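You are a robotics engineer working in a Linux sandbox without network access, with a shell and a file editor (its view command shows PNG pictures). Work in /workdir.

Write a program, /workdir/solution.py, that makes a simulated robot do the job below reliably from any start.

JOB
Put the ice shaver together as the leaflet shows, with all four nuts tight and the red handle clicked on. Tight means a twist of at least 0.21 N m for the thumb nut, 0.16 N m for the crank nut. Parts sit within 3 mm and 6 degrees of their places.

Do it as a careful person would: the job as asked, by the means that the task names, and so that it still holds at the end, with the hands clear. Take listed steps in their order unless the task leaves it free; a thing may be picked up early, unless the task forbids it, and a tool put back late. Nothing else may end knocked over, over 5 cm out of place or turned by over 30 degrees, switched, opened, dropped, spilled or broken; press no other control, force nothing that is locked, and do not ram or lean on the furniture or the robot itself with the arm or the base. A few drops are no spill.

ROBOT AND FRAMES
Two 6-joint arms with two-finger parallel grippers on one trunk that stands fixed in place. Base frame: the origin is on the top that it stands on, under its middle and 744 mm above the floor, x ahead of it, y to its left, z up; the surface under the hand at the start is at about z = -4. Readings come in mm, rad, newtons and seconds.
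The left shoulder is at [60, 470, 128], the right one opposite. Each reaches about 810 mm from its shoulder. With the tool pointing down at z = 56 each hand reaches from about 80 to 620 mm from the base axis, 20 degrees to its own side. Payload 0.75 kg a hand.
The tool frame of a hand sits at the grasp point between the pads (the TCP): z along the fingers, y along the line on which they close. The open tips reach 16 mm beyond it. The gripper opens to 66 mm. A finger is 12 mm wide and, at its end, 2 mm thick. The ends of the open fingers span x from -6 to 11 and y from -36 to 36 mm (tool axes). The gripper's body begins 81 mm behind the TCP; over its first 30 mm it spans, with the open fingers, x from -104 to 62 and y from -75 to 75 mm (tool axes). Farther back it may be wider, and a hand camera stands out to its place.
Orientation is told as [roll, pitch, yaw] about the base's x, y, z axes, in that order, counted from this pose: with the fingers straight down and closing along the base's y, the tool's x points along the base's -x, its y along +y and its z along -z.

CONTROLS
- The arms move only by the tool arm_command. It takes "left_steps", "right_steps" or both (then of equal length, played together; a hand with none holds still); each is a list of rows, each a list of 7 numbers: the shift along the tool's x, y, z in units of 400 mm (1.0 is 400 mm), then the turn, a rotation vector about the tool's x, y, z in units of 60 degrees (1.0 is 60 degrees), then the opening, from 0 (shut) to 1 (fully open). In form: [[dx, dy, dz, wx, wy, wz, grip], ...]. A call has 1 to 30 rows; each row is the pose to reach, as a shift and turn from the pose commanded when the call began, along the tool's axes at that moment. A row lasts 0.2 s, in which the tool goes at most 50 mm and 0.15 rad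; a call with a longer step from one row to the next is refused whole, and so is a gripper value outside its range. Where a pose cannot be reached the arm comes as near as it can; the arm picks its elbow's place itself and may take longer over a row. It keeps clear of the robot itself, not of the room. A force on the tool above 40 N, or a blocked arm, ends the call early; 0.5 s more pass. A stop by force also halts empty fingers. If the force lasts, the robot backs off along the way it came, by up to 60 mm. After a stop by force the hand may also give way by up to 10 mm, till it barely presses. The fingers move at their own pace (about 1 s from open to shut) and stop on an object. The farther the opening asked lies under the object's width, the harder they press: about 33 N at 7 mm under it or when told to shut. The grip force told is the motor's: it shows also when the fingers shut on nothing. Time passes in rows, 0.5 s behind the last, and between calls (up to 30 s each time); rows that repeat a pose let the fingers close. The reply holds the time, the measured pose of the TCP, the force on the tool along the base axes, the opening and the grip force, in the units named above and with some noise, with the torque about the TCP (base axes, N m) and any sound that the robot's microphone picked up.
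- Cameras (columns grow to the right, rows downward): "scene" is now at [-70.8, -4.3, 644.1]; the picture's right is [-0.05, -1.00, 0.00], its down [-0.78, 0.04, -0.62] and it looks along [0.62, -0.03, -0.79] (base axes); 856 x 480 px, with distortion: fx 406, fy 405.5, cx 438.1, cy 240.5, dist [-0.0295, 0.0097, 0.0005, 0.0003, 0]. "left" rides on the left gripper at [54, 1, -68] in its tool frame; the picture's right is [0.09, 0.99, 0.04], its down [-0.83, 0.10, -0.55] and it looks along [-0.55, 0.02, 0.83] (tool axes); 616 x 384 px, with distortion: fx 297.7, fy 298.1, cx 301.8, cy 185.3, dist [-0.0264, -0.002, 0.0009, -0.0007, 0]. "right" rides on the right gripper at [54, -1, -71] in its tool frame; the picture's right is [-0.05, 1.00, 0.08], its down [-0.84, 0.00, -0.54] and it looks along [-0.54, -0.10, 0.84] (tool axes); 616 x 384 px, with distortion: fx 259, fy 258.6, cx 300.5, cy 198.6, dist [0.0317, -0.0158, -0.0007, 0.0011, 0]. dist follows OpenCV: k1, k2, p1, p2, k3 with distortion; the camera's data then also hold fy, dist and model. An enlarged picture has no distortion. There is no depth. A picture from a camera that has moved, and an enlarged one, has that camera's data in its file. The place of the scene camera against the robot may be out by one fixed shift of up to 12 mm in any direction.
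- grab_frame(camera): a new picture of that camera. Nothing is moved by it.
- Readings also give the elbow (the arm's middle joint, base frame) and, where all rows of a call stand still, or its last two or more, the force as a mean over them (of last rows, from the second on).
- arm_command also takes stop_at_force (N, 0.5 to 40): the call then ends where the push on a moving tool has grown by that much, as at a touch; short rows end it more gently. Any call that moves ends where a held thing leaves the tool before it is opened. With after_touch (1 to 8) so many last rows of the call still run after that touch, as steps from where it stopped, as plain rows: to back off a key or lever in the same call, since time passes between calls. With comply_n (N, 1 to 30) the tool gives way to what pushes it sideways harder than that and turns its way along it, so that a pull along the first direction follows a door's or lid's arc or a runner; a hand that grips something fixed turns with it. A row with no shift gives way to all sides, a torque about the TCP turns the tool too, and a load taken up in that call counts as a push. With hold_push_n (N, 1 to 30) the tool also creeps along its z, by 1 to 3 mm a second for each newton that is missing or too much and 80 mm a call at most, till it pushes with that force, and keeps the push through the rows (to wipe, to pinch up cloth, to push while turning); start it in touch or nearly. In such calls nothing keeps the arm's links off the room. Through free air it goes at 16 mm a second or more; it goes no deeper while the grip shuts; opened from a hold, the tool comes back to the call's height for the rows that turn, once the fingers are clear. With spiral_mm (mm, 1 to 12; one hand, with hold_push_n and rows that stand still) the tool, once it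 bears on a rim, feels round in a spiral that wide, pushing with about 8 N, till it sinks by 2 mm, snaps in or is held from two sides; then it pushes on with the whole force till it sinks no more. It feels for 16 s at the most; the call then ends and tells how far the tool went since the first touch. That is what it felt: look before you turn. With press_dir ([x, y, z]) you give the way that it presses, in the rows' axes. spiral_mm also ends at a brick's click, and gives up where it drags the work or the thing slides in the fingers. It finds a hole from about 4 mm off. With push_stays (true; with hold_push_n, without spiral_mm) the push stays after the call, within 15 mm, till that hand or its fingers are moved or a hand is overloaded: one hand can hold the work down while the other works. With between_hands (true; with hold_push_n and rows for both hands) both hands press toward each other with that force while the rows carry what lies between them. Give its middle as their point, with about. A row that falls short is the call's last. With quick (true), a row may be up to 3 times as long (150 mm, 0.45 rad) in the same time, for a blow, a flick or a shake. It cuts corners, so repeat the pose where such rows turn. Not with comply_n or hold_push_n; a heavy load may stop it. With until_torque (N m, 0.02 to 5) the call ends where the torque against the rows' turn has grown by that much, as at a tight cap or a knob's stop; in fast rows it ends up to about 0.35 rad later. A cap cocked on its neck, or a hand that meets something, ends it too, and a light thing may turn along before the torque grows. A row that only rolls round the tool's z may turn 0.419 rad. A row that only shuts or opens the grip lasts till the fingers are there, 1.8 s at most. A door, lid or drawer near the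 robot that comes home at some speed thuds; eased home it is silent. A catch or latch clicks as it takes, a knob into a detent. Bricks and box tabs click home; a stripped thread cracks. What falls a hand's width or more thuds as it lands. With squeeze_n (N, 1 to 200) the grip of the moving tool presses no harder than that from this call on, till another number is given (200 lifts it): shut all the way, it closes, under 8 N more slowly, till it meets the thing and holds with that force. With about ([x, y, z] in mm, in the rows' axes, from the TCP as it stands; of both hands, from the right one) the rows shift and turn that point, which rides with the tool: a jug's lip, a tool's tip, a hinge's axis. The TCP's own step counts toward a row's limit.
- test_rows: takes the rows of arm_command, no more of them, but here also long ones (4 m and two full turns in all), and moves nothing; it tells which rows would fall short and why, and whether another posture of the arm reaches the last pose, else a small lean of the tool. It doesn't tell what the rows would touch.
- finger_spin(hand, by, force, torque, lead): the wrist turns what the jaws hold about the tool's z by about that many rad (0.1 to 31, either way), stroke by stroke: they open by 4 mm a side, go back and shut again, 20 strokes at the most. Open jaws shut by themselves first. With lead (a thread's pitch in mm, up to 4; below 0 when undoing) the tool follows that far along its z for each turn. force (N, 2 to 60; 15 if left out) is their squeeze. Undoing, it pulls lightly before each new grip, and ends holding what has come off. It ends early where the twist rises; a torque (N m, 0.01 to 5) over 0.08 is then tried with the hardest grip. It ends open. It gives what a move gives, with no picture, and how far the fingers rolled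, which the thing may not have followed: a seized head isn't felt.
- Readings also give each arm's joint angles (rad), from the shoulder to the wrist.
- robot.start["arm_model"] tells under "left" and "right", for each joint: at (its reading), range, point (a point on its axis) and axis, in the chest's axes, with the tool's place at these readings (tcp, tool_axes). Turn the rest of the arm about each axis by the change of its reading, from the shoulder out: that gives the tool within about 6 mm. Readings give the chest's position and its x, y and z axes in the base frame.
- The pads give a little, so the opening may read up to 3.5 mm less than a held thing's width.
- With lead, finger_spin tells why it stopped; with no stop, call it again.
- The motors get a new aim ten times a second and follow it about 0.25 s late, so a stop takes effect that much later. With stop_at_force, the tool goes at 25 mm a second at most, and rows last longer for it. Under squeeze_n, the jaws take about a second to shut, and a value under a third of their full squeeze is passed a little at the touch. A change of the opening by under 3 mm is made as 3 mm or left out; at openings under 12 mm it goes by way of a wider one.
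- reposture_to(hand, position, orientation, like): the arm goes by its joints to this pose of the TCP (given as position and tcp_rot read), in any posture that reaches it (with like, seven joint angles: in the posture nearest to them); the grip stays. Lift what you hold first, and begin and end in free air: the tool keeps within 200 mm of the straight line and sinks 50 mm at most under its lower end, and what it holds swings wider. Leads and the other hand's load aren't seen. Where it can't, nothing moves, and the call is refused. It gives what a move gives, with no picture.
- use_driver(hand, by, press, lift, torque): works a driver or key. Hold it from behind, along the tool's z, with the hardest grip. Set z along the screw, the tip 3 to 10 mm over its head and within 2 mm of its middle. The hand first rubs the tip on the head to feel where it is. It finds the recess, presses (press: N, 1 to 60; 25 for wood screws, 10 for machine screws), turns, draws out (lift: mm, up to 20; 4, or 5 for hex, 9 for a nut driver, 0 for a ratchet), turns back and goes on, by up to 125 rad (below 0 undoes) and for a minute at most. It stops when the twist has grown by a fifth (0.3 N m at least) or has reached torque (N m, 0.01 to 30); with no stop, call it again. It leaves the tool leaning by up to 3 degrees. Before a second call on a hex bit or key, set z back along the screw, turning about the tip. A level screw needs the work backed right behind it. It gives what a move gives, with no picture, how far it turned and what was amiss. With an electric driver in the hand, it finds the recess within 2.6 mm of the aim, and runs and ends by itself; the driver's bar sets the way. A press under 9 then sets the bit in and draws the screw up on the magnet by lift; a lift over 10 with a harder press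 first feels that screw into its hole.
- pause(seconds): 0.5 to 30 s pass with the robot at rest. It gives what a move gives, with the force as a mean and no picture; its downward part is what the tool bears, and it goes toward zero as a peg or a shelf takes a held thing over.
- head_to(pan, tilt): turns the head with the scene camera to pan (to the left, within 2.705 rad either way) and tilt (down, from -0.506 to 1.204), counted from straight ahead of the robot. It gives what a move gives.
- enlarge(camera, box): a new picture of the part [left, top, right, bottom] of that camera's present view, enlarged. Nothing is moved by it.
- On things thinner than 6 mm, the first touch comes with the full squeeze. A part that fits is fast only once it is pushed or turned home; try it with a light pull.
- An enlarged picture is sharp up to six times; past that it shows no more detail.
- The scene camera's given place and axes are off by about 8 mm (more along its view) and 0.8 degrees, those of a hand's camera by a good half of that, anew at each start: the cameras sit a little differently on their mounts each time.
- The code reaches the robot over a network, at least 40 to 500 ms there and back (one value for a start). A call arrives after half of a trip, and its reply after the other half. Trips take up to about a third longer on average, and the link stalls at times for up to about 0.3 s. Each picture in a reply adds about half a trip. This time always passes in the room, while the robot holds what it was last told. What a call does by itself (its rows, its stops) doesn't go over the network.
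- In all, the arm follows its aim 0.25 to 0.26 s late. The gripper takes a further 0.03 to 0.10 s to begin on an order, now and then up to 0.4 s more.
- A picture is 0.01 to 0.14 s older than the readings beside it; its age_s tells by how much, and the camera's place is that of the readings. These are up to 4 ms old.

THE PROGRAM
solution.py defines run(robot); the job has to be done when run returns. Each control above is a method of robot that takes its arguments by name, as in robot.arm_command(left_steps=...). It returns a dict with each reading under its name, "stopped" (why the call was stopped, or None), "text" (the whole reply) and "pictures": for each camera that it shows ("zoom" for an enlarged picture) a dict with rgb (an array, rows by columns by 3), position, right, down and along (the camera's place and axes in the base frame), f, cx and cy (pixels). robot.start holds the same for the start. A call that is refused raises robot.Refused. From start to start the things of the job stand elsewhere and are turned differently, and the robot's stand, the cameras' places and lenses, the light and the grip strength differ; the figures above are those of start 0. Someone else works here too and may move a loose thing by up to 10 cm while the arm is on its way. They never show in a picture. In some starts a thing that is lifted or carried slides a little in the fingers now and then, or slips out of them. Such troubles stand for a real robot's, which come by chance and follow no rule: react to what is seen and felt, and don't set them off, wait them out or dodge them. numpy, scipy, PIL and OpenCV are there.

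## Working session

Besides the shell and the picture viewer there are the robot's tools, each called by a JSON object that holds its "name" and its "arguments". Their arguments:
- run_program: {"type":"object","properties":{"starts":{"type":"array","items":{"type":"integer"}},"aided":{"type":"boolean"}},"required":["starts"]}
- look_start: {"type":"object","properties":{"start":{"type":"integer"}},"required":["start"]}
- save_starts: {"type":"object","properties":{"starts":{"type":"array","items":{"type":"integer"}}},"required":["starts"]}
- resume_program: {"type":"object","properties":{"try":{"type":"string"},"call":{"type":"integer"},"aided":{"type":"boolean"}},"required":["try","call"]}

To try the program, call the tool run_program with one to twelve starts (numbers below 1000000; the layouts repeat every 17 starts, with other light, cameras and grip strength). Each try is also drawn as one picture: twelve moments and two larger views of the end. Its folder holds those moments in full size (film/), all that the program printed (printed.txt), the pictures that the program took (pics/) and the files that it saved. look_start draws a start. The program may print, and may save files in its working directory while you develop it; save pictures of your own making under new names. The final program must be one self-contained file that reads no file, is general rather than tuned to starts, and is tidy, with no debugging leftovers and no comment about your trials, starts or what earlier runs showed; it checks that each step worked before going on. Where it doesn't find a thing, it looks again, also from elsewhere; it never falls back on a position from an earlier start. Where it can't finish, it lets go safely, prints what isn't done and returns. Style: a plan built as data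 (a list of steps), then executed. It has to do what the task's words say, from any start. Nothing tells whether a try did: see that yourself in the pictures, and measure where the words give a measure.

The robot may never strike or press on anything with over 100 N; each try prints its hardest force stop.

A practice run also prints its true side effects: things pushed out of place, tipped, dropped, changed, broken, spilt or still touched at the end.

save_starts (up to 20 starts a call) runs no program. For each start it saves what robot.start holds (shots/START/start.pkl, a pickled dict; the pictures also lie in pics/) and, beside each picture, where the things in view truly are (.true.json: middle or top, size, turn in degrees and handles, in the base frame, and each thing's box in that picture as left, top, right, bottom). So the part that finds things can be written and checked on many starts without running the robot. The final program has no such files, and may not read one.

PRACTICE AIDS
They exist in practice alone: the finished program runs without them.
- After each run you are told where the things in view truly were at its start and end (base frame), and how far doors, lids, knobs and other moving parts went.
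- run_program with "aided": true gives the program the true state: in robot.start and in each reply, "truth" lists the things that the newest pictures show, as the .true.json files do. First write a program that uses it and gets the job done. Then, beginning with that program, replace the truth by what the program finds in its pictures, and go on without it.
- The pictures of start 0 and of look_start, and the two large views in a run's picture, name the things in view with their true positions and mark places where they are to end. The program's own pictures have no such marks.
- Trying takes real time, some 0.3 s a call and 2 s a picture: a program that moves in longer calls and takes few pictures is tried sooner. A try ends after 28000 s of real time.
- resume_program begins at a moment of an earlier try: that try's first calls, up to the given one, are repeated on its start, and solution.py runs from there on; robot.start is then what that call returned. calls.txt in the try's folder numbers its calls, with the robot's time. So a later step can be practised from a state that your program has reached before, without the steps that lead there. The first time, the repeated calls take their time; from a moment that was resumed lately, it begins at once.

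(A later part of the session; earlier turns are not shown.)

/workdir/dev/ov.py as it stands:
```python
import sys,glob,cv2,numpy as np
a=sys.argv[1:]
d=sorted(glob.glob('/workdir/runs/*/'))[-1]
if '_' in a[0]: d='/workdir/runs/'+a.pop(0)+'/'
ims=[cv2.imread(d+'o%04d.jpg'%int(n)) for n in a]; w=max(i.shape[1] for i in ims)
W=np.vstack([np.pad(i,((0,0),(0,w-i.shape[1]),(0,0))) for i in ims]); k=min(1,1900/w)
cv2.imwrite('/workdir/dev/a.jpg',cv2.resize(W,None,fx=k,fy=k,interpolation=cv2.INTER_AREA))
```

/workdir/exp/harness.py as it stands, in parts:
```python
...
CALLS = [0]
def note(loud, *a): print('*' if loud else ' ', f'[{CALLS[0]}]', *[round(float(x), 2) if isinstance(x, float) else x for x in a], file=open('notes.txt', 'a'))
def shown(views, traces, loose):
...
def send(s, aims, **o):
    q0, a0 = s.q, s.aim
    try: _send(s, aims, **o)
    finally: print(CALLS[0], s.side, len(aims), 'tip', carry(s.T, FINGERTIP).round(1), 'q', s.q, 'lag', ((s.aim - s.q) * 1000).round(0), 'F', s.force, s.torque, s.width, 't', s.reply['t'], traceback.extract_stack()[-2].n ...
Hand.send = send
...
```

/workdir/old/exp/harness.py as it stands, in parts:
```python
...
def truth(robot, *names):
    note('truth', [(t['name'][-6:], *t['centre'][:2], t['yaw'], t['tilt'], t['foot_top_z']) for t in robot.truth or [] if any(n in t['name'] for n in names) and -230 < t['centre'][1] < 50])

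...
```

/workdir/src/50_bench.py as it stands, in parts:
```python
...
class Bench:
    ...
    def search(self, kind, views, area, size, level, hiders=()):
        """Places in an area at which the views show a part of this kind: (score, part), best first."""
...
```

View /workdir/runs/047_start15/film.png

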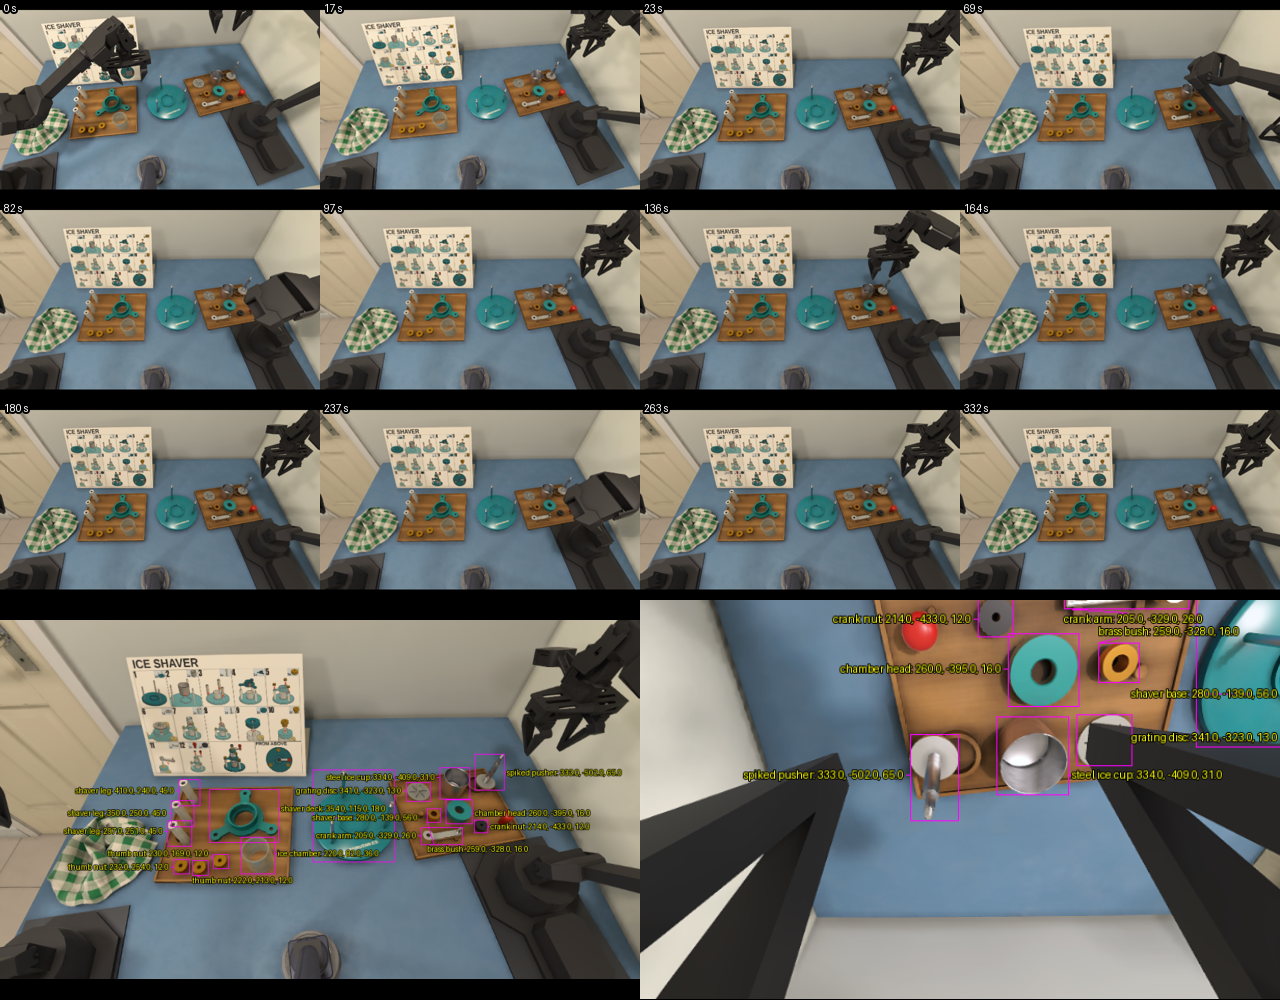

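View /workdir/runs/047_start4/film.png

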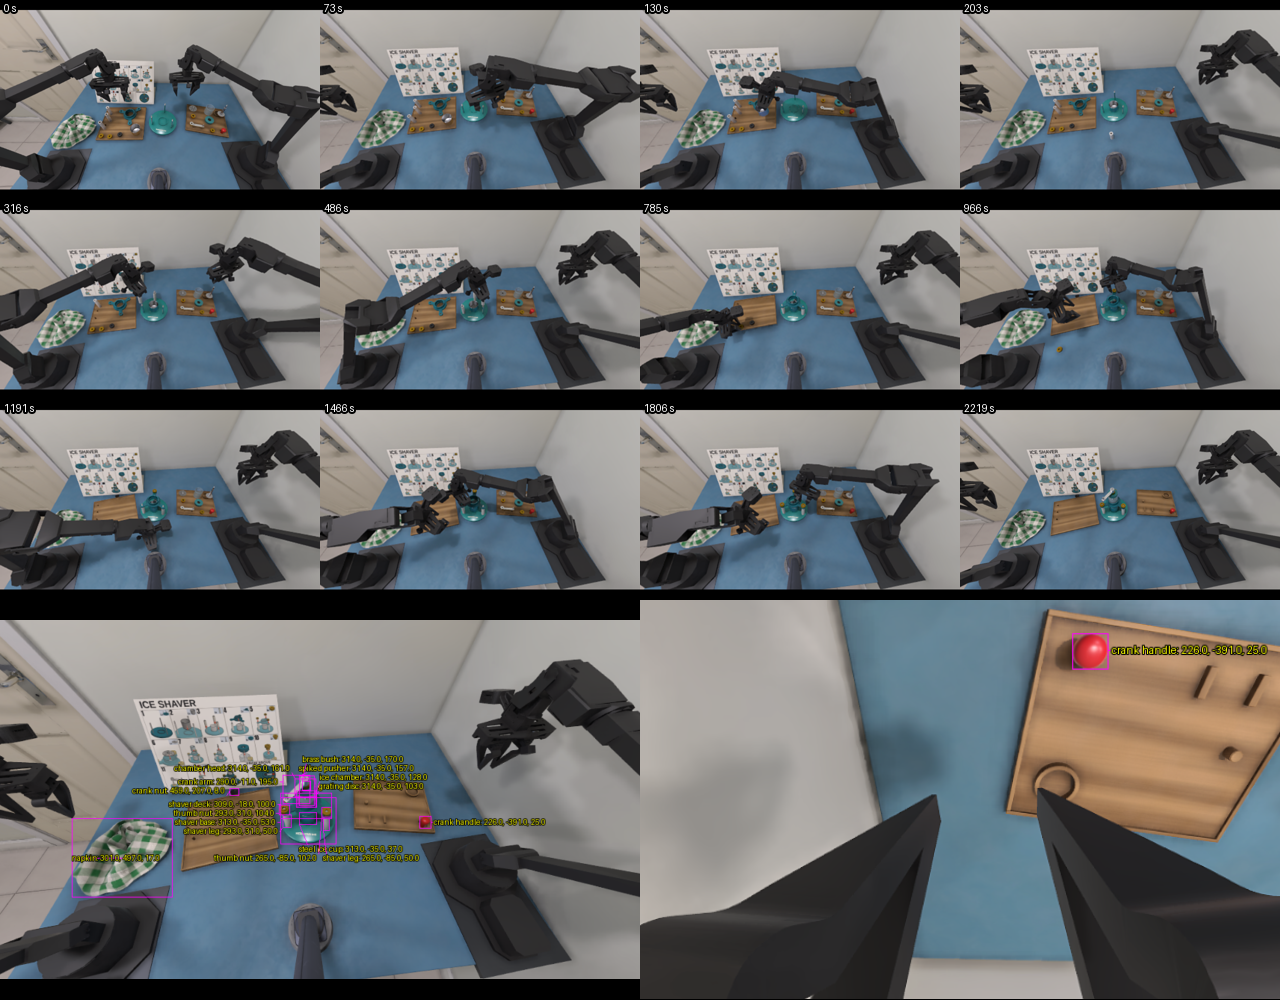

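```bash
cd /workdir; cat > dev/at.sh <<'EOF'
#!/bin/bash
# at.sh run from to : notes and moves in a range of calls
cd /workdir/runs/$1
python3 - $2 $3 ${4:-nm} <<'PY'
import sys,re
a,b=int(sys.argv[1]),int(sys.argv[2]); out=[]
if 'm' in sys.argv[3]:
  for l in open('moves.txt'):
    n=int(l.split()[0])
    if a<=n<=b:
        l=re.sub(r' t \d+\.\d+','',l)
        if 'l' not in sys.argv[3]: l=re.sub(r'lag \[.*?\]','',l); l=re.sub(r'(F \[.*?\]) \[.*?\]',r'\1',l)
        out.append((n,0,l))
if 'n' in sys.argv[3]:
  for l in open('notes.txt'):
    m=re.search(r'\[(\d+)\]',l)
    if m and a<=int(m[1])<=b and 'stops so far' not in l[:40] and ' felt ' not in l: out.append((int(m[1]),1,l))
for _,_,l in sorted(out,key=lambda o:o[:2]): print(re.sub(r'\s+',' ',l).replace('[ ','[').replace(' ]',']').replace('np.float64','')[:190])
PY
EOF
chmod +x dev/at.sh; cat > dev/track.py <<'EOF'
import sys,ast
# track.py run name [from to]: changes of a thing's true place
last={}
a,b=(int(sys.argv[3]),int(sys.argv[4])) if len(sys.argv)>3 else (0,1e9)
prev=None
for l in open(f'/workdir/runs/{sys.argv[1]}/truth.txt'):
    n,r=l.split(' ',1)
    if not a<=int(n)<=b: continue
    now=[(round(t[1]),round(t[2]),round(t[5][0]),round(t[4])) for t in ast.literal_eval(r) if sys.argv[2] in t[0]]
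    new=[t for t in now if not any(max(abs(x-y) for x,y in zip(t,p))<3 for p in prev or [])]
    if new: print(n,new,end=' | ')
    prev=((prev or [])+new)[-6:]
print()
EOF
python3 dev/track.py 047_start4 'crank nut'; dev/at.sh 047_start4 191 200; grep -n ' right ' runs/047_start4/moves.txt | awk -F: '$2+0>217' | head -8 | cut -c1-120;  dev/at.sh 047_start4 566 587 n;  dev/at.sh 047_start4 1729 1745 n
```

```text
1 [(235, 222, 5, 0)] | 567 [(243, 213, 5, 0)] | 568 [(243, 214, 26, 6)] | 573 [(459, 207, -7, 32)] | 
 [192] search leg [1.14 1.07 1.07] [-0.03 -0.05 -0.3 -0.39 -0.02 0.] 
* [192] fit base[-1.6 3.6 0. -0. -0. 3.4] 
 [192] held leg [0.69 0.78] 
193 left 4 tip [331.5 303. 188.5] q [-0.57 -0.02 1.71 0.06 1.28 -0.04] F [-0.6 -0.9 -4.6] 17.5 follow 
194 left 12 tip [287.5 31.9 190.3] q [-1.11 0.58 0.93 0.07 1.47 -0.06] F [-5.4 11.2 -4.9] 17.5 follow 
195 right 19 tip [274.8 -342.8 238.] q [0.73 -0.25 1.75 -0.26 1.5 0.53] F [0.1 0.9 -0.7] 26.9 follow 
* [195] !! arm_command ['the right upper arm leant on something, up to 21 N', 'stops so far: 1', 'stopped in row 11 (right hand): the arm was blocked (upper arm on something outside); the co
 [195] === STATE trouble t 284.6 cpu 81 
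* [195] TROUBLE put leg 2 over its rod the right arm stopped: stopped in row 11 (right hand): the arm was blocked (upper arm on something outside); the commanded pose is now the measured one
196 right 1 tip [274.8 -342.9 238.] q [0.73 -0.25 1.75 -0.26 1.5 0.53] F [0.3 0.8 -1.2] 26.9 ease 
197 left 1 tip [288.1 31.4 190.5] q [-1.11 0.59 0.92 0.07 1.47 -0.06] F [2.8 -7.5 2.1] 17.5 ease 
198 right 1 tip [282.7 -340.1 242.1] q [0.71 -0.22 1.72 -0.26 1.51 0.52] F [-5.1 -3.1 -4.9] 26.9 follow 
199 right 2 tip [284.7 -337.1 253.5] q [0.72 -0.22 1.68 -0.26 1.52 0.52] F [0.9 -0.5 -4.4] 26.9 take_aim 
200 right 2 tip [285.1 -337.9 247.8] q [0.72 -0.22 1.7 -0.26 1.51 0.52] F [-0.6 1.3 2.4] 26.9 take_aim 
120:218 right 1 tip [ 274.4 -350.7  236. ] q [ 0.69 -0.26  1.76 -0.24  1.5   0.5 ] lag [0. 0. 0. 0. 0. 0.] F [0.2 2.1 0.
122:220 right 1 tip [ 281.9 -347.4  242.4] q [ 0.68 -0.23  1.72 -0.24  1.52  0.49] lag [ -2.  10. -13.   3.   0.  -5.] F
123:221 right 2 tip [ 283.6 -346.1  253.8] q [ 0.68 -0.23  1.69 -0.25  1.54  0.5 ] lag [ 8. -3. -9. -2. -5.  7.] F [ 1.2
124:222 right 2 tip [ 284.1 -346.   248.4] q [ 0.68 -0.23  1.7  -0.24  1.52  0.49] lag [-1. 11.  5.  2. -2. -1.] F [-0.6
125:223 right 6 tip [ 235.9 -469.9  241.9] q [ 0.02 -0.38  1.81 -0.04  1.71  0.04] lag [ -6.  -1.   7.   4.   3. -10.] F
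139:255 right 1 tip [ 235.8 -468.9  241.9] q [ 0.02 -0.39  1.81 -0.04  1.71  0.04] lag [-4. -1.  6. -4.  3. -8.] F [5.  
140:257 right 26 tip [122.6   3.4 241.1] q [ 1.42  0.37  1.1   0.01  1.32 -0.13] lag [  1.  12. -14.   2.   3.  -6.] F [
141:258 right 8 tip [124.5   3.1 111.3] q [ 1.42  0.42  1.47  0.02  0.9  -0.15] lag [ -6.  10.   9.  11.   1. -16.] F [-
 [567] gripped 25.2 26.28 33.6 
* [570] search thumb nut [0.02 0.27 0.07 0.14] [-3.35 -0.08 -2.84 -0.24 2.7 0.02] 
 [570] === STATE trouble t 783.4 cpu 139 
* [570] TROUBLE put thumb nut 1 onto its rod the crank nut is not where it was ['mount', 'fetch', 'pick', 'look_in_hand', 'adjust', 'expect_near'] None 
 [583] shaver [(0.78), (0.78), (0.78)] [-0.36 -0.92 0.01 0. 0.01 0.05] 
* [583] gone crank nut 0.02 [230.49 222.41 6.8] 
* [583] gone thumb nut -0.07 [225.76 328.37 6.72] 
* [583] found thumb nut 0.63 [108.68 273.82 5.91] 
* [587] !! arm_command ['the right upper arm leant on something, up to 18 N', 'stops so far: 7', 'stopped in row 9 (right hand): the arm was blocked (upper arm on something outside); the com
 [587] === STATE trouble t 811.2 cpu 145 
* [587] TROUBLE put thumb nut 1 onto its rod the right arm stopped: stopped in row 9 (right hand): the arm was blocked (upper arm on something outside); the commanded pose is now the measure
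 [1729] search crank [0.81 0.77 0.77 0.75] [0.09 1.21 -0.4 -0.18 1.27 -1.94] 
 [1729] inspect crank [0.62 0.53 0.33] [-0.32 0.25 -0.12] 1.88 
 [1729] === STATE put the crank onto the shaft t 2149.9 cpu 272 
 [1729] === STATE trouble t 2149.9 cpu 272 
* [1729] TROUBLE put the crank nut onto the shaft no crank nut is in sight ['mount', 'fetch'] None 
 [1745] shaver [(0.72), (0.72), (0.72)] [0.02 -0.05 0.02 -0.01 -0.02 0.09] 
 [1745] === STATE trouble t 2166.6 cpu 278 
* [1745] TROUBLE put the crank nut onto the shaft no crank nut is in sight ['mount', 'fetch'] None 
```

```bash
cd /workdir; python3 dev/track.py 047_start7 'thumb nut'; dev/at.sh 047_start7 425 463; python3 dev/track.py 047_start0 'thumb nut' 400 500;  python3 dev/track.py 047_start0 ' leg' 200 260; dev/at.sh 047_start0 218 236
```

```text
1 [(301, 277, 3, 0), (285, 201, 3, 0), (302, 141, 3, 0)] | 417 [(303, 141, 32, 0)] | 420 [(304, 140, 70, 0)] | 421 [(117, 5, 71, 0)] | 422 [(117, 5, 26, 0)] | 423 [(301, 277, 3, 0)] | 424 [(285, 201, 3, 0)] | 425 [(117, 6, 0, 1)] | 426 [(117, 5, -6, 1)] | 436 [(112, 0, -6, 0)] | 437 [(80, -37, -6, 0)] | 
425 left 3 tip [126.1 0.6 4.4] q [-1.46 0.74 1.29 0.05 1.14 -0.66] F [0.8 -0.3 2.3] 29.2 follow 
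426 left 3 tip [125.4 -0.1 -1.7] q [-1.46 0.75 1.29 0.05 1.13 -0.66] F [0. 3.3 1.7] 29.2 dip 
 [426] set down [0.6 -0.29 -0.56] 0.29 
427 left 1 tip [125.4 0.5 -1.7] q [-1.46 0.75 1.29 0.05 1.13 -0.66] F [-0.1 5.1 -0.9] 29.2 ease 
428 left 1 tip [125.2 1. -1.5] q [-1.46 0.75 1.29 0.05 1.13 -0.66] F [-1.1 4.2 -0.7] 38.2 grip 
429 left 4 tip [126. 0.2 36.5] q [-1.46 0.7 1.24 0.05 1.23 -0.66] F [-0.4 -0.8 -4.4] 38.2 follow 
430 left 9 tip [125.8 0.3 243.9] q [-1.46 0.68 0.57 0.05 1.92 -0.65] F [-1.5 13. -6.5] 38.2 follow 
432 left 27 tip [237.1 469.2 242.3] q [0.01 -0.42 1.82 0.05 1.75 0.03] F [3.6 -1. 4.1] 38.2 follow 
433 right 1 tip [235.7 -470.8 241.9] q [0.08 -0.42 1.83 -0.06 1.72 0.04] F [2.4 -1.2 2.3] 41.9 grip 
435 right 26 tip [124.2 2.3 243.3] q [1.43 0.59 0.73 0.08 1.68 -0.94] F [-2.2 -11.6 -6.4] 41.9 follow 
436 right 11 tip [125.2 -0.2 56.2] q [1.43 0.63 1.3 0.09 1.09 -1.02] F [-0.6 1. 3.6] 41.9 follow 
* [438] search thumb nut [0. 0.01 0. 0.] [-10.77 0.14 8.14 -0. 0. 0.] 
* [438] seen thumb nut [0.12 -0.01] 
 [438] === STATE trouble t 626.0 cpu 113 
* [438] TROUBLE put thumb nut 1 onto its rod the thumb nut is not where it was ['mount', 'fetch', 'pick', 'look_at'] None 
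439 right 1 tip [123.9 0.1 55.6] q [1.43 0.63 1.3 0.1 1.09 -1.03] F [-0.8 -3.6 -0.9] 41.9 ease 
440 left 1 tip [236.8 469.2 241.6] q [0.01 -0.42 1.82 0.05 1.75 0.03] F [0.6 -0.5 1.3] 38.2 ease 
441 right 8 tip [124.9 0. 243.] q [1.42 0.59 0.73 0.09 1.69 -0.94] F [-2.5 -12.4 -5.4] 41.9 follow 
443 right 26 tip [237.1 -469.9 241.4] q [0.08 -0.41 1.83 -0.06 1.72 0.03] F [4.2 -0.2 4.1] 41.9 follow 
* [452] shaver [(0.77), (0.77), (0.77)] [0.11 2.41 -0.01 0.01 0.01 -2.28] 
* [452] gone thumb nut 0.03 [115.96 -6.17 2.86] 
* [452] found thumb nut 0.62 [86.36 -41.98 3.85] 
 [452] choose right thumb nut 4.88 [10. 120. 15.] 
453 right 1 tip [236.9 -470. 241.2] q [0.08 -0.41 1.83 -0.06 1.72 0.03] F [3.5 0.9 3.2] 41.9 grip 
455 right 25 tip [86.5 -40.1 242.6] q [1.51 0.37 1.06 0.04 1.53 -0.61] F [-0.4 -9.5 -4.4] 41.9 follow 
456 right 10 tip [86.1 -40.2 65.] q [1.52 0.46 1.53 0.06 0.98 -0.67] F [-0.2 1. 3.2] 41.9 follow 
* [458] search thumb nut [0.68 0.64 0.19 0.01] [1.22 -0.13 -4.49 0. 0. 0.] 
* [458] fit thumb nut[1. -0.3 -3.9 0. -0. 0.] 
 [458] seen thumb nut [0.63 0.52] 
459 right 5 tip [86.2 -41.3 26.4] q [1.51 0.52 1.6 0.07 0.86 -0.69] F [-0.2 1. 2.4] 41.9 follow 
 [461] seen thumb nut [0.61 0.42] 
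462 right 4 tip [86.2 -41.6 7.1] q [1.51 0.56 1.62 0.08 0.81 -0.7] F [-0.8 1.6 3.3] 41.9 follow 
* [462] !! arm_command ["right hand out of reach, approached as far as the arm can: row 4 (row 4: the arm would meet the robot's body; short by 3.0 mm and 0.0 rad)"] 
 [462] === STATE trouble t 662.6 cpu 119 
* [462] TROUBLE put thumb nut 1 onto its rod the right arm stopped: out of reach ['mount', 'fetch', 'pick', 'line_to', 'go', 'follow', 'send', 'send'] None 
463 right 1 tip [85.9 -41.7 6.9] q [1.51 0.56 1.62 0.08 0.81 -0.7] F [-0.6 1.5 2.3] 41.9 ease 
400 [(271, -331, 4, 0), (266, 274, 4, 0), (281, 225, 4, 0)] | 438 [(282, 224, 33, 0)] | 441 [(282, 224, 93, 0)] | 442 [(133, 8, 94, 0)] | 443 [(133, 7, 29, 0)] | 444 [(271, -331, 4, 0)] | 445 [(266, 274, 4, 0)] | 446 [(134, 9, -1, 0)] | 447 [(133, 8, -4, 0)] | 459 [(166, 31, -4, 0)] | 460 [(180, 41, -4, 0)] | 488 [(181, 41, 25, 0)] | 489 [(271, -331, 4, 0)] | 490 [(266, 274, 4, 0)] | 491 [(183, 41, 135, 0)] | 492 [(426, -46, 135, 2)] | 500 [(426, -47, 129, 2)] | 
200 [(450, 342, 4, 0), (392, 310, 4, 0), (423, -46, 12, 0)] | 250 [(392, 308, 34, 1)] | 253 [(392, 309, 135, 1)] | 254 [(317, 25, 136, 1)] | 
 [218] seen leg [0.74 0.72] 
219 left 4 tip [392.9 294. 56.7] q [-0.47 0.26 1.84 0.04 0.87 0.01] F [0.9 -0.9 3.] 30.9 follow 
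 [219] at grasp leg -1.31 [-0.61 -1.32 1.44 0.12 0.07 0.03] 
220 left 2 tip [392.1 295.8 55.4] q [-0.47 0.26 1.84 0.04 0.88 0.01] F [-1.1 1.6 -1.5] 30.9 trim 
221 left 1 tip [392.4 295.7 55.5] q [-0.47 0.26 1.84 0.04 0.87 0.01] F [0.1 -0.2 -0.4] 17.6 grip 
 [221] gripped 17.6 19.42 33.3 
222 left 4 tip [392. 295.5 83.9] q [-0.47 0.22 1.79 0.04 0.97 0.01] F [0. -0.3 -1.1] 0.0 follow 
* [222] !! arm_command ['stopped in row 4 (left hand): the held thing left the tool; the commanded pose is now the measured one'] 
 [222] === STATE trouble t 299.5 cpu 85 
* [222] TROUBLE put leg 2 over its rod the left arm stopped: stopped in row 4 (left hand): the held thing left the tool; the commanded pose is now the measured one ['mount', 'fetch', 'pick',
223 right 1 tip [236.7 -469.1 240.6] q [0.1 -0.33 1.76 -0.08 1.72 0.09] F [1.3 1. 1.2] 27.0 ease 
224 left 1 tip [392. 295.4 83.9] q [-0.47 0.22 1.79 0.04 0.97 0.01] F [0. -1. -0.5] 0.0 ease 
225 left 1 tip [391.6 295.2 83.9] q [-0.47 0.22 1.79 0.04 0.98 0.01] F [-0.8 0.2 -1.1] 10.0 grip 
226 left 7 tip [391.6 294.7 241.5] q [-0.48 0.13 1.34 0.05 1.5 -0.01] F [-6.4 4.3 -4.] 10.0 follow 
227 left 2 tip [392. 292.5 255.] q [-0.48 0.12 1.31 0.04 1.52 0.] F [-0.4 -1.8 -4.8] 10.0 take_aim 
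228 left 2 tip [393.5 292. 247.9] q [-0.48 0.13 1.32 0.04 1.51 -0.] F [1.1 0.4 2.9] 10.0 take_aim 
229 left 10 tip [236.9 471.1 241.5] q [0.03 -0.4 1.79 0.05 1.74 -0.02] F [3.9 -1.3 3.3] 10.0 follow 
```

```bash
cd /workdir; python3 dev/track.py 047_start4 'thumb nut' 540 600;echo; dev/at.sh 047_start4 553 576; for n in 564 565 566 567 568 569 570 571 572 573; do grep "^$n " runs/047_start4/truth.txt | grep -o "^[0-9]* \|('[a-z]* nut[^)]*)" | tr '\n' ' '; echo; done; sed -n '562,572p' runs/047_start4/calls.txt | tr '\n' ';'; ls runs/047_start4/o05[5-7]*; python3 dev/ov.py 047_start4 $(ls runs/047_start4/o05[67]* | sed 's/.*o0//; s/.jpg//')
```

```text
540 [(231, 327, 5, 0), (225, 277, 5, 0), (234, -330, 5, 0)] | 567 [(233, 317, 5, 0), (227, 269, 5, 2)] | 568 [(231, 319, 27, 6), (226, 270, 30, 1)] | 573 [(117, 278, -2, 180), (251, 239, 235, 2)] | 574 [(250, 466, 231, 18), (234, -330, 5, 0)] | 584 [(406, 70, 255, 2)] | 585 [(362, -27, 229, 4)] | 586 [(380, -55, 120, 4)] | 587 [(117, 278, -2, 180)] | 594 [(356, -23, 237, 3)] | 595 [(314, 424, 260, 15)] | 596 [(249, 467, 232, 18), (234, -330, 5, 0)] | 

 [553] search deck [1.17 1.1] [-0.08 -0.06 -0.02 0.03 0.15 -0.05] 
 [553] inspect deck [0.62 0.59 0.62] [0.69 0.34 0.41] 0.13 
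 [553] === STATE put the deck onto the legs t 760.6 cpu 137 
 [553] choose right thumb nut inf [0. -180. -180.] 
 [553] choose left thumb nut 9.09 [20. -75. -45.] 
554 right 5 tip [308.9 -62.9 241.7] q [1.03 0.71 0.54 -0.05 1.9 1.01] F [-8.1 -13.8 -7.2] 12.2 follow 
555 right 20 tip [237. -470. 242.1] q [0.02 -0.39 1.81 -0.04 1.71 0.04] F [5.4 1.6 4.4] 12.2 follow 
556 left 1 tip [217.7 141. 174.7] q [-1.14 -0.08 1.89 0.07 0.81 -0.02] F [-1.1 0.5 0.5] 38.1 grip 
557 left 5 tip [240.9 246.2 167.8] q [-0.79 -0.19 1.95 -0.12 1.1 0.59] F [3.2 -5.6 2.8] 38.1 follow 
558 left 6 tip [217.4 274.5 62.] q [-0.77 -0.17 2.31 -0.18 0.74 0.71] F [0.8 -2. 2.9] 38.1 follow 
 [560] search thumb nut [0.76 0.72 0.36 0.08] [-0.01 0.01 -0.16 -0. -0. 0.] 
 [560] seen thumb nut [0.62 0.58] 
561 left 3 tip [217.9 276.5 28.7] q [-0.76 -0.08 2.39 -0.25 0.58 0.8] F [-0.1 -2. 4.4] 38.1 follow 
 [563] seen thumb nut [0.62 0.54] 
564 left 3 tip [218.6 276.5 9.3] q [-0.75 -0.02 2.42 -0.32 0.48 0.88] F [0.2 -2. 4.6] 38.1 follow 
 [564] at grasp thumb nut -2.97 [2.39 -1.62 2.26 0.14 0.7 0.56] 
565 left 2 tip [219.4 276.1 8.3] q [-0.76 -0.01 2.42 -0.3 0.48 0.86] F [-3.5 4.4 8.] 37.4 trim 
566 left 2 tip [220. 275.8 8.4] q [-0.77 -0.01 2.42 -0.29 0.47 0.85] F [-4.3 7.6 9.4] 37.8 trim 
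567 left 1 tip [221.2 274.2 8.5] q [-0.77 -0.01 2.42 -0.29 0.46 0.85] F [-2.7 4.1 5.3] 25.2 grip 
 [567] gripped 25.2 26.28 33.6 
568 left 4 tip [219.6 275.7 34.] q [-0.78 -0.09 2.37 -0.2 0.6 0.75] F [1. 0.3 -8.7] 25.2 follow 
* [570] search thumb nut [0.02 0.27 0.07 0.14] [-3.35 -0.08 -2.84 -0.24 2.7 0.02] 
 [570] === STATE trouble t 783.4 cpu 139 
* [570] TROUBLE put thumb nut 1 onto its rod the crank nut is not where it was ['mount', 'fetch', 'pick', 'look_in_hand', 'adjust', 'expect_near'] None 
571 right 1 tip [236.7 -470.5 241.9] q [0.02 -0.39 1.81 -0.04 1.7 0.04] F [3.1 -0.1 2.5] 12.2 ease 
572 left 1 tip [219.8 278.5 31.6] q [-0.78 -0.09 2.37 -0.19 0.61 0.73] F [-0.5 3.2 -1.9] 25.2 ease 
573 left 10 tip [245.2 245.6 238.9] q [-0.81 -0.18 1.7 -0.07 1.37 0.53] F [-2.7 6. -5.4] 24.8 follow 
574 left 14 tip [238.2 466.4 242.2] q [-0.08 -0.36 1.79 0.08 1.72 -0.06] F [5.2 -1. 2.2] 24.8 follow 
564  ('thumb nut', 231.0, 327.0, 5.0, 0, [5.0, 19.0]) ('thumb nut', 225.0, 277.0, 140.0, 0, [5.0, 19.0]) ('thumb nut', 234.0, -330.0, 87.0, 0, [5.0, 19.0]) ('crank nut', 236.0, 221.0, -159.0, 0, [5.0, 19.0]) 
565  ('thumb nut', 232.0, 327.0, 5.0, 0, [5.0, 19.0]) ('thumb nut', 226.0, 277.0, 140.0, 0, [5.0, 19.0]) ('thumb nut', 234.0, -330.0, 87.0, 0, [5.0, 19.0]) ('crank nut', 236.0, 221.0, -159.0, 0, [5.0, 19.0]) 
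566  ('thumb nut', 232.0, 327.0, 5.0, 0, [5.0, 19.0]) ('thumb nut', 226.0, 276.0, 140.0, 0, [5.0, 19.0]) ('thumb nut', 234.0, -330.0, 87.0, 0, [5.0, 19.0]) ('crank nut', 236.0, 221.0, -159.0, 0, [5.0, 19.0]) 
567  ('thumb nut', 233.0, 317.0, 9.0, 0, [5.0, 19.0]) ('thumb nut', 227.0, 269.0, 158.0, 2, [5.0, 20.0]) ('thumb nut', 234.0, -330.0, 87.0, 0, [5.0, 19.0]) ('crank nut', 243.0, 213.0, -156.0, 0, [5.0, 19.0]) 
568  ('thumb nut', 231.0, 319.0, 10.0, 6, [27.0, 44.0]) ('thumb nut', 226.0, 270.0, 158.0, 1, [30.0, 45.0]) ('thumb nut', 234.0, -330.0, 87.0, 0, [5.0, 19.0]) ('crank nut', 243.0, 214.0, -155.0, 6, [26.0, 43.0]) 
569  ('thumb nut', 231.0, 319.0, 10.0, 6, [27.0, 44.0]) ('thumb nut', 226.0, 270.0, 158.0, 1, [31.0, 46.0]) ('thumb nut', 234.0, -330.0, 87.0, 0, [5.0, 19.0]) ('crank nut', 243.0, 214.0, -155.0, 6, [26.0, 44.0]) 
570  ('thumb nut', 231.0, 319.0, 10.0, 6, [27.0, 44.0]) ('thumb nut', 226.0, 270.0, 158.0, 1, [31.0, 46.0]) ('thumb nut', 234.0, -330.0, 87.0, 0, [5.0, 19.0]) ('crank nut', 243.0, 214.0, -155.0, 6, [26.0, 44.0]) 
571  ('thumb nut', 231.0, 319.0, 10.0, 6, [27.0, 44.0]) ('thumb nut', 226.0, 270.0, 158.0, 1, [31.0, 46.0]) ('thumb nut', 234.0, -330.0, 87.0, 0, [5.0, 19.0]) ('crank nut', 243.0, 214.0, -155.0, 6, [26.0, 44.0]) 
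572  ('thumb nut', 231.0, 320.0, 9.0, 6, [26.0, 43.0]) ('thumb nut', 226.0, 272.0, 158.0, 2, [29.0, 44.0]) ('thumb nut', 234.0, -330.0, 87.0, 0, [5.0, 19.0]) ('crank nut', 242.0, 216.0, -155.0, 6, [25.0, 42.0]) 
573  ('thumb nut', 117.0, 278.0, -165.0, 180, [-2.0, 12.0]) ('thumb nut', 251.0, 239.0, 158.0, 2, [235.0, 251.0]) ('thumb nut', 234.0, -330.0, 87.0, 0, [5.0, 19.0]) ('crank nut', 459.0, 207.0, -120.0, 32, [-7.0, 23.0]) 
562 776.6 s grab_frame;563 776.9 s enlarge;564 778.7 s arm_command;565 779.8 s arm_command;566 780.8 s arm_command;567 781.9 s arm_command;568 783.4 s arm_command;569 783.5 s grab_frame;570 783.8 s enlarge;571 785.3 s arm_command;572 786.2 s arm_command;runs/047_start4/o0553.jpg
runs/047_start4/o0560.jpg
runs/047_start4/o0563.jpg
runs/047_start4/o0570.jpg
```

View /workdir/dev/a.jpg

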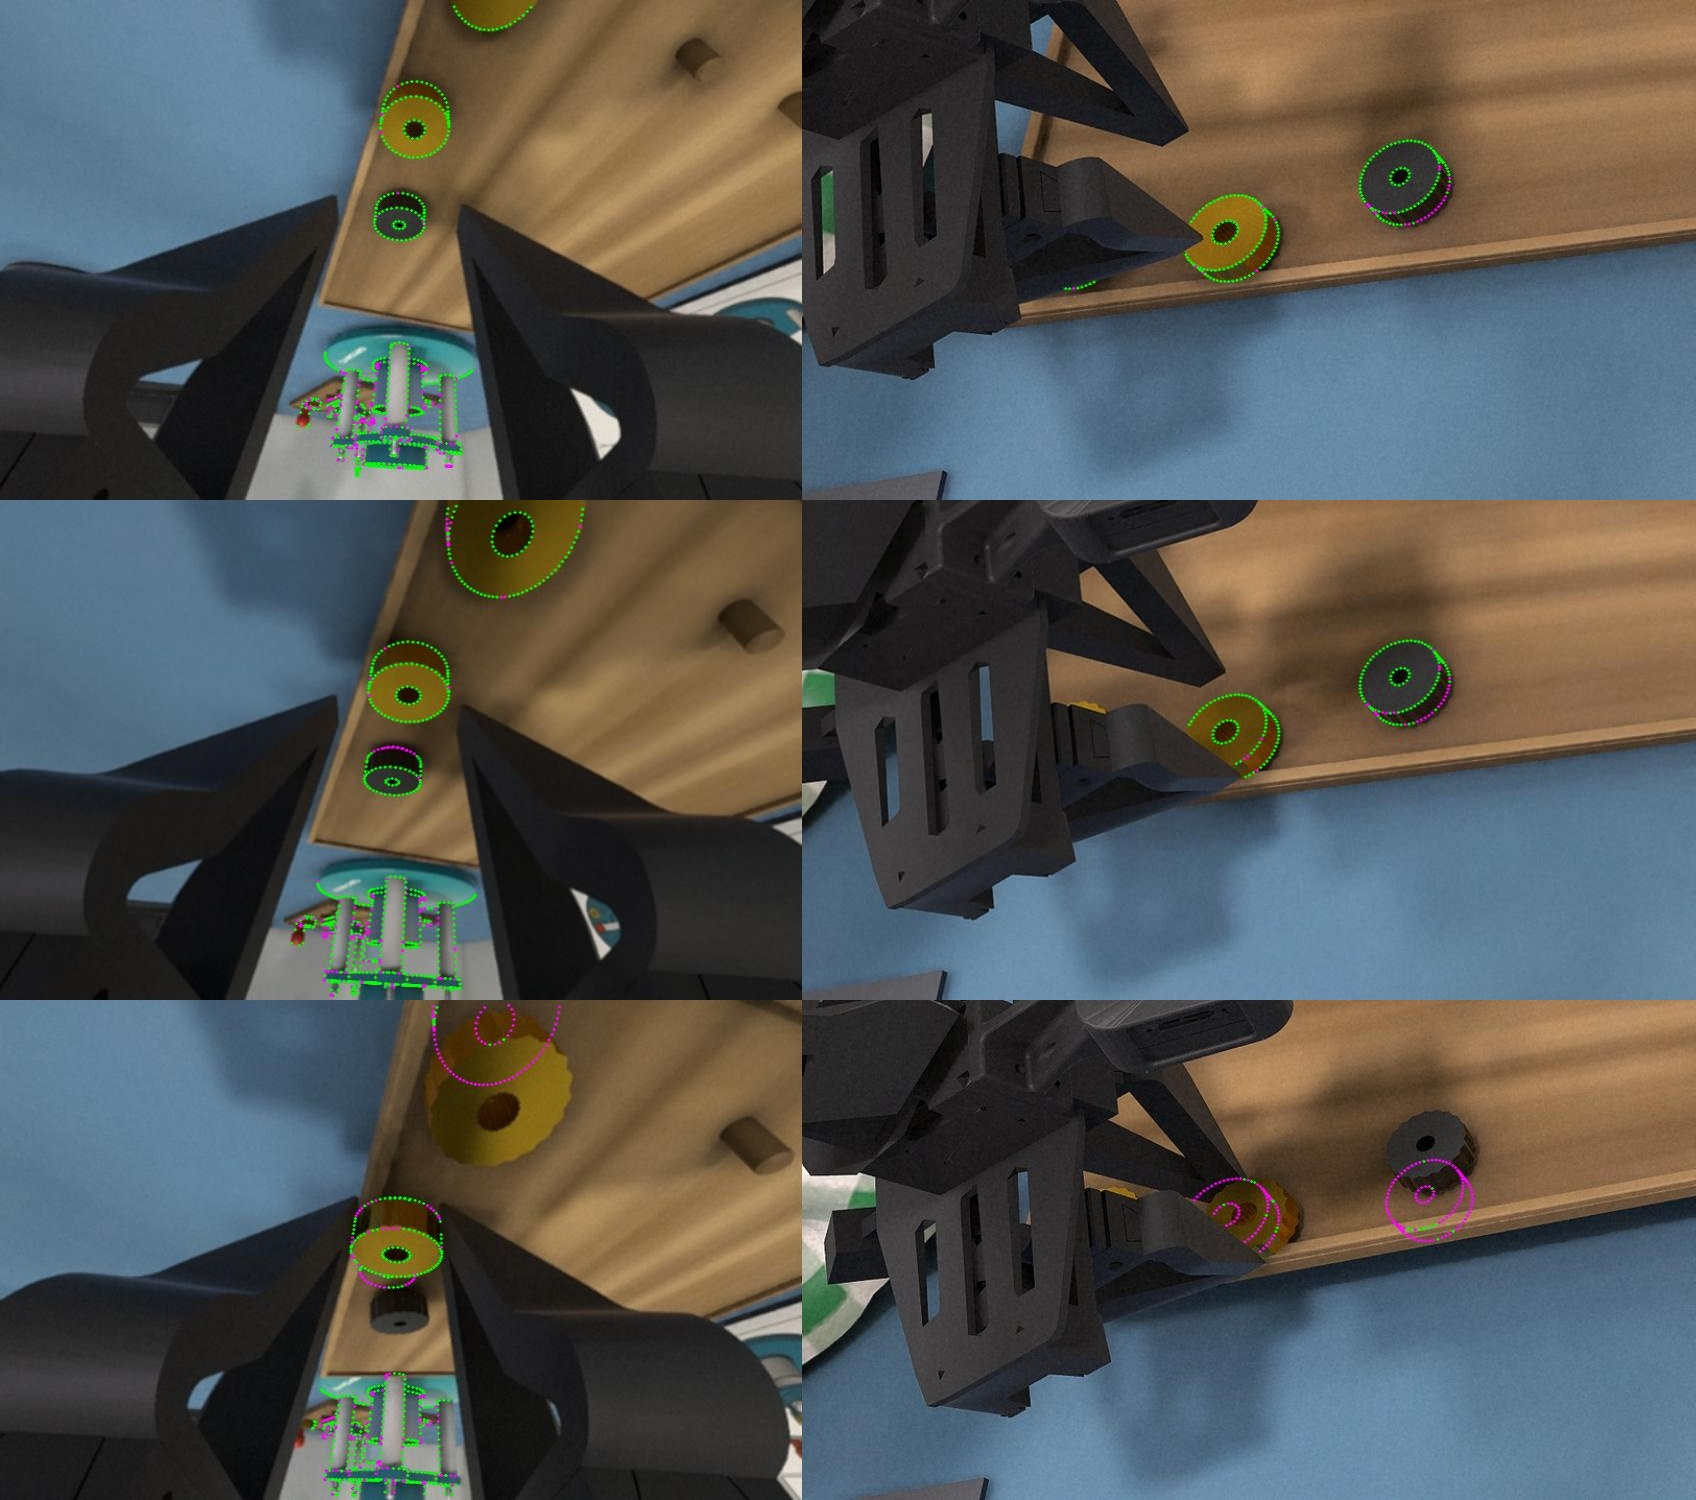

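```bash
cd /workdir; ls -l --time-style=full-iso runs/047_start4/state*.pkl | awk '{print substr($7,1,8),$9}' | sed 's/runs.*state//; s/.pkl//' | sort | tr '\n' ';'; echo; ls shots; ls shots/4 shots/4/pics; python3 - <<'EOF'
import json,glob
for f in sorted(glob.glob('/workdir/shots/4/pics/*true.json')):
    d=json.load(open(f)); print(f,[t['name'] for t in (d if isinstance(d,list) else d['things'])])
print(d if not isinstance(d,list) else d[0])
EOF
ls dev exp | tr '\n' ' '
```

```text
21:27:46 59;21:29:18 102;21:31:46 176;21:32:29 195;21:33:25 217;21:36:06 299;21:36:45 318;21:37:25 340;21:39:50 423;21:40:31 446;21:41:20 468;21:44:13 553;21:44:42 570;21:45:36 587;21:48:28 674;21:54:58 802;21:55:42 820;21:56:35 842;21:58:59 920;22:13:16 1243;22:14:49 1282;22:23:10 1408;22:24:41 1454;22:25:55 1488;22:27:31 1533;22:29:44 1591;22:31:46 1639;22:33:47 1668;22:36:29 1729;22:36:56 1745;22:37:14 1756;22:37:35 1767;22:37:54 1778;22:38:12 1789;22:38:29 1800;
0
1
10
11
12
13
14
15
16
2
3
4
5
6
7
8
9
shots/4:
pics
start.pkl

shots/4/pics:
000_left.json
000_left.png
000_left.true.json
000_right.json
000_right.png
000_right.true.json
000_scene.json
000_scene.png
000_scene.true.json
/workdir/shots/4/pics/000_left.true.json ['shaver base', 'steel ice cup', 'shaver leg', 'shaver leg', 'shaver leg', 'shaver deck', 'grating disc', 'ice chamber', 'spiked pusher', 'chamber head', 'brass bush', 'crank arm', 'thumb nut', 'thumb nut', 'thumb nut', 'crank nut']
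/workdir/shots/4/pics/000_right.true.json ['shaver base', 'steel ice cup', 'shaver leg', 'shaver leg', 'shaver leg', 'shaver deck', 'grating disc', 'ice chamber', 'spiked pusher', 'chamber head', 'brass bush', 'crank arm', 'thumb nut', 'thumb nut', 'thumb nut', 'crank nut']
/workdir/shots/4/pics/000_scene.true.json ['shaver base', 'steel ice cup', 'shaver leg', 'shaver leg', 'shaver leg', 'shaver deck', 'grating disc', 'ice chamber', 'spiked pusher', 'chamber head', 'brass bush', 'crank arm', 'thumb nut', 'thumb nut', 'thumb nut', 'crank nut']
{'time_s': 0.0, 'things': [{'name': 'shaver base', 'centre': [313.0, -34.0, 53.0], 'size': [178.0, 178.0, 110.0], 'yaw': -104.0, 'tilt': 0, 'foot_top_z': [-2.0, 108.0], 'box': [398, 250, 473, 335]}, {'name': 'steel ice cup', 'centre': [251.0, 128.0, 30.0], 'size': [57.0, 56.0, 49.0], 'yaw': 135.0, 'tilt': 0, 'foot_top_z': [5.0, 54.0], 'box': [348, 304, 377, 337]}, {'name': 'shaver leg', 'centre': [389.0, 313.0, 43.0], 'size': [19.0, 19.0, 75.0], 'yaw': 30.0, 'tilt': 0, 'foot_top_z': [5.0, 80.0], 'box': [283, 257, 301, 282]}, {'name': 'shaver leg', 'centre': [338.0, 304.0, 43.0], 'size': [19.0, 19.0, 75.0], 'yaw': -31.0, 'tilt': 0, 'foot_top_z': [5.0, 80.0], 'box': [280, 275, 300, 299]}, {'name': 'shaver leg', 'centre': [283.0, 326.0, 43.0], 'size': [19.0, 19.0, 75.0], 'yaw': 3.0, 'tilt': 0, 'foot_top_z': [5.0, 80.0], 'box': [263, 296, 284, 320]}, {'name': 'shaver deck', 'centre': [361.0, 181.0, 17.0], 'size': [146.0, 130.0, 24.0], 'yaw': 97.0, 'tilt': 0, 'foot_top_z': [5.0, 30.0], 'box': [319, 261, 377, 309]}, {'name': 'grating disc', 'centre': [410.0, -254.0, 13.0], 'size': [54.0, 54.0, 15.0], 'yaw': 12.0, 'tilt': 0, 'foot_top_z': [5.0, 20.0], 'box': [506, 255, 527, 272]}, {'name': 'ice chamber', 'centre': [373.0, -350.0, 34.0], 'size':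 [54.0, 54.0, 58.0], 'yaw': -173.0, 'tilt': 0, 'foot_top_z': [5.0, 63.0], 'box': [545, 252, 575, 282]}, {'name': 'spiked pusher', 'centre': [348.0, -427.0, 61.0], 'size': [45.0, 45.0, 106.0], 'yaw': -163.0, 'tilt': 0, 'foot_top_z': [8.0, 114.0], 'box': [581, 253, 609, 286]}, {'name': 'chamber head', 'centre': [304.0, -333.0, 16.0], 'size': [54.0, 54.0, 21.0], 'yaw': -40.0, 'tilt': 0, 'foot_top_z': [5.0, 26.0], 'box': [547, 283, 572, 306]}, {'name': 'brass bush', 'centre': [337.0, -235.0, 16.0], 'size': [28.0, 28.0, 22.0], 'yaw': 58.0, 'tilt': 0, 'foot_top_z': [5.0, 27.0], 'box': [510, 278, 523, 290]}, {'name': 'crank arm', 'centre': [272.0, -244.0, 25.0], 'size': [89.0, 23.0, 26.0], 'yaw': -104.0, 'tilt': 0, 'foot_top_z': [12.0, 38.0], 'box': [507, 298, 546, 315]}, {'name': 'thumb nut', 'centre': [231.0, 328.0, 12.0], 'size': [26.0, 26.0, 14.0], 'yaw': 5.0, 'tilt': 0, 'foot_top_z': [5.0, 19.0], 'box': [263, 330, 278, 344]}, {'name': 'thumb nut', 'centre': [224.0, 277.0, 12.0], 'size': [26.0, 26.0, 14.0], 'yaw': 140.0, 'tilt': 0, 'foot_top_z': [5.0, 19.0], 'box': [286, 332, 301, 345]}, {'name': 'thumb nut', 'centre': [234.0, -330.0, 12.0], 'size': [26.0, 26.0, 14.0], 'yaw': 87.0, 'tilt': 0, 'foot_top_z': [5.0, 19.0], 'box': [561, 316, 575, 329]}, {'name': 'crank nut', 'centre': [235.0, 222.0, 12.0], 'size': [26.0, 26.0, 14.0], 'yaw': -159.0, 'tilt': 0, 'foot_top_z': [5.0, 19.0], 'box': [314, 326, 327, 340]}]}
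dev: a.jpg a.png an1.py an2.py an3.py at.sh b.png bodies.pkl build.sh c.png cal.py cal16.pkl cal3.pkl cal5.pkl fing.py last.sh m0.png m1.png mont.py nut.py ov.py reach.py stiff.py sub.py sv.py t.py tools.py track.py x0.py  exp: harness.py r.py survey_log.py 
```

```bash
cd /workdir; cat dev/tools.py | head -30; cat dev/sv.py; ls runs | head -30 | tr '\n' ' '; ls runs/047_start4/pics | head -40 | grep -v json | tr '\n' ' '; for d in runs/0*_start{0,1,2,3,4,5,6,7,8,9,10,11}; do echo -n "$d $(ls -l --time-style=+%T $d/pics | sed -n 12p | awk '{print $6}'); "; done
```

```text
import glob, pickle, time, sys
for f in sorted(glob.glob('/workdir/src/*.py')): exec(compile(open(f).read(), f, 'exec'))
np.set_printoptions(precision=2,suppress=True,linewidth=200)
def draw(view,traces,k=2):
    im=cv2.resize(view.rgb.clip(0,255).astype(np.uint8),None,fx=k,fy=k,interpolation=cv2.INTER_CUBIC)
    for (v,b),t in traces.items():
        if v is view:
            for u,m in zip(t.u,t.match):
                cv2.circle(im,tuple(np.rint(((u+.5)*k-.5)*8).astype(int).tolist()),8,(0,255,0) if m>.3 else (255,0,255),-1,cv2.LINE_AA,3)
    return im
def save(name,ims,nc=2):
    if not isinstance(ims,list): ims=[ims]
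    h=max(i.shape[0] for i in ims); w=max(i.shape[1] for i in ims); nc=min(nc,len(ims))
    W=np.zeros((h*((len(ims)+nc-1)//nc),w*nc,3),np.uint8)
    for j,i in enumerate(ims): W[j//nc*h:j//nc*h+i.shape[0],j%nc*w:j%nc*w+i.shape[1]]=i
    cv2.imwrite('/workdir/dev/'+name,W[...,::-1])
NAMES={'shaver base':'base','steel ice cup':'cup','shaver leg':'leg','shaver deck':'deck','grating disc':'disc','ice chamber':'chamber','spiked pusher':'pusher','chamber head':'head','brass bush':'bush','crank arm':'crank','thumb nut':'thumb nut','crank nut':'crank nut'}
def true_pose(t,s):
    k=NAMES[t['name']]; T=upright((*t['centre'][:2],t['foot_top_z'][0]),np.radians(t['yaw']))
    if k=='deck': T=T@pose((0,-18.5*s,0))
    if k=='crank': T=T@pose((-35.5*s,0,0))
    return k,T
def dims(traces,kinds,bodies):
    for k in kinds:
        sh=SHAPES[k]; nr=len(sh.rings); rows={}
        for (v,b),t in traces.items():
            if b.shape is not sh or not t.count: continue
            L=b.to_own(t.P); R=b.world()[:3,:3]
            pull=np.stack([((v.project(t.P+.05*e)-v.project(t.P))*t.n).sum(1) for e in R.T],1)/.05*b.size
            for e in np.unique(t.edge):
exec(open('/workdir/dev/tools.py').read())
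import json
class Fake:
    def __init__(s,D): s.D=D; s.start=D['start']; s.i=0
    def head_to(s,**k): pass
    def grab_frame(s,camera): return {'pictures':{'scene':s.D['wide']}}
    def enlarge(s,camera,box): s.i+=1; return {'pictures':{'zoom':s.D['tiles'][s.i-1]}}
for a in sys.argv[1:]:
    i=int(a); DEBUG.clear(); t=time.time()
    B=Bench(Fake(pickle.load(open(f'runs/008_start{i}/log.pkl','rb')))); B.survey()
    T=json.load(open(glob.glob(f'shots/{i}/pics/*scene*.true.json')[0]))['things']; s=T[0]['size'][2]/117
    tp=[true_pose(t,s) for t in T if t['name'] in NAMES]
    A=np.array([[min((p for p in B.parts if p.kind==k),key=lambda p:norm(p.p-X[:3,3]-B.parts[0].p+tp[0][1][:3,3]),default=B.parts[0]).p,X[:3,3]] for k,X in tp]); A-=A.mean(0)
    R=Rotation.align_vectors(A[:,1],A[:,0])[0]; k=norm(A[:,1]).sum()/norm(A[:,0]).sum(); e=norm(R.apply(A[:,0])*k-A[:,1])
    print(i,'t %.0f'%(time.time()-t),'n',len(B.parts),'s %.3f %.3f true %.3f'%(B.size,B.size*k,s),'rot',R.as_rotvec()*57.3,'err %.1f'%e.max(),tp[e.argmax()][0])
    print('   ',' '.join('%s %.2f/%.2f'%(k[:7],min([d[0] for d in DEBUG if d[1].kind==k and d[2]],default=0),max([d[0] for d in DEBUG if d[1].kind==k and not d[2] and not any(p.kind==k and norm(p.middle-d[1].middle)<12 for p in B.parts)],default=0)) for k in LOOKS))
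002_start0 003_start16 004_start16 005_start16 005_start3 005_start5 006_start16 006_start3 006_start5 007_start16 008_start0 008_start1 008_start10 008_start11 008_start2 008_start3 008_start4 008_start5 008_start6 008_start7 008_start8 008_start9 009_start16 010_start16 011_start16 012_start16 013_start16 014_start16 015_start16 015_start3 000_left.png 000_right.png 000_scene.png 004_right.png 006_right.png 008_right.png 012_left.png 014_left.png 016_left.png 019_scene.png 020_zoom.png 021_zoom.png 022_zoom.png 023_zoom.png 024_zoom.png 025_zoom.png 026_zoom.png 027_zoom.png 028_zoom.png 032_right.png runs/002_start0 00:00:00; runs/008_start0 00:00:00; runs/047_start0 00:00:00; runs/008_start1 00:00:00; runs/008_start2 00:00:00; runs/005_start3 ; runs/006_start3 00:00:00; runs/008_start3 00:00:00; runs/015_start3 ; runs/008_start4 00:00:00; runs/047_start4 00:00:00; runs/005_start5 ; runs/006_start5 00:00:00; runs/008_start5 00:00:00; runs/008_start6 00:00:00; runs/008_start7 00:00:00; runs/047_start7 00:00:00; runs/008_start8 00:00:00; runs/008_start9 00:00:00; runs/008_start10 00:00:00; runs/008_start11 00:00:00; 
```

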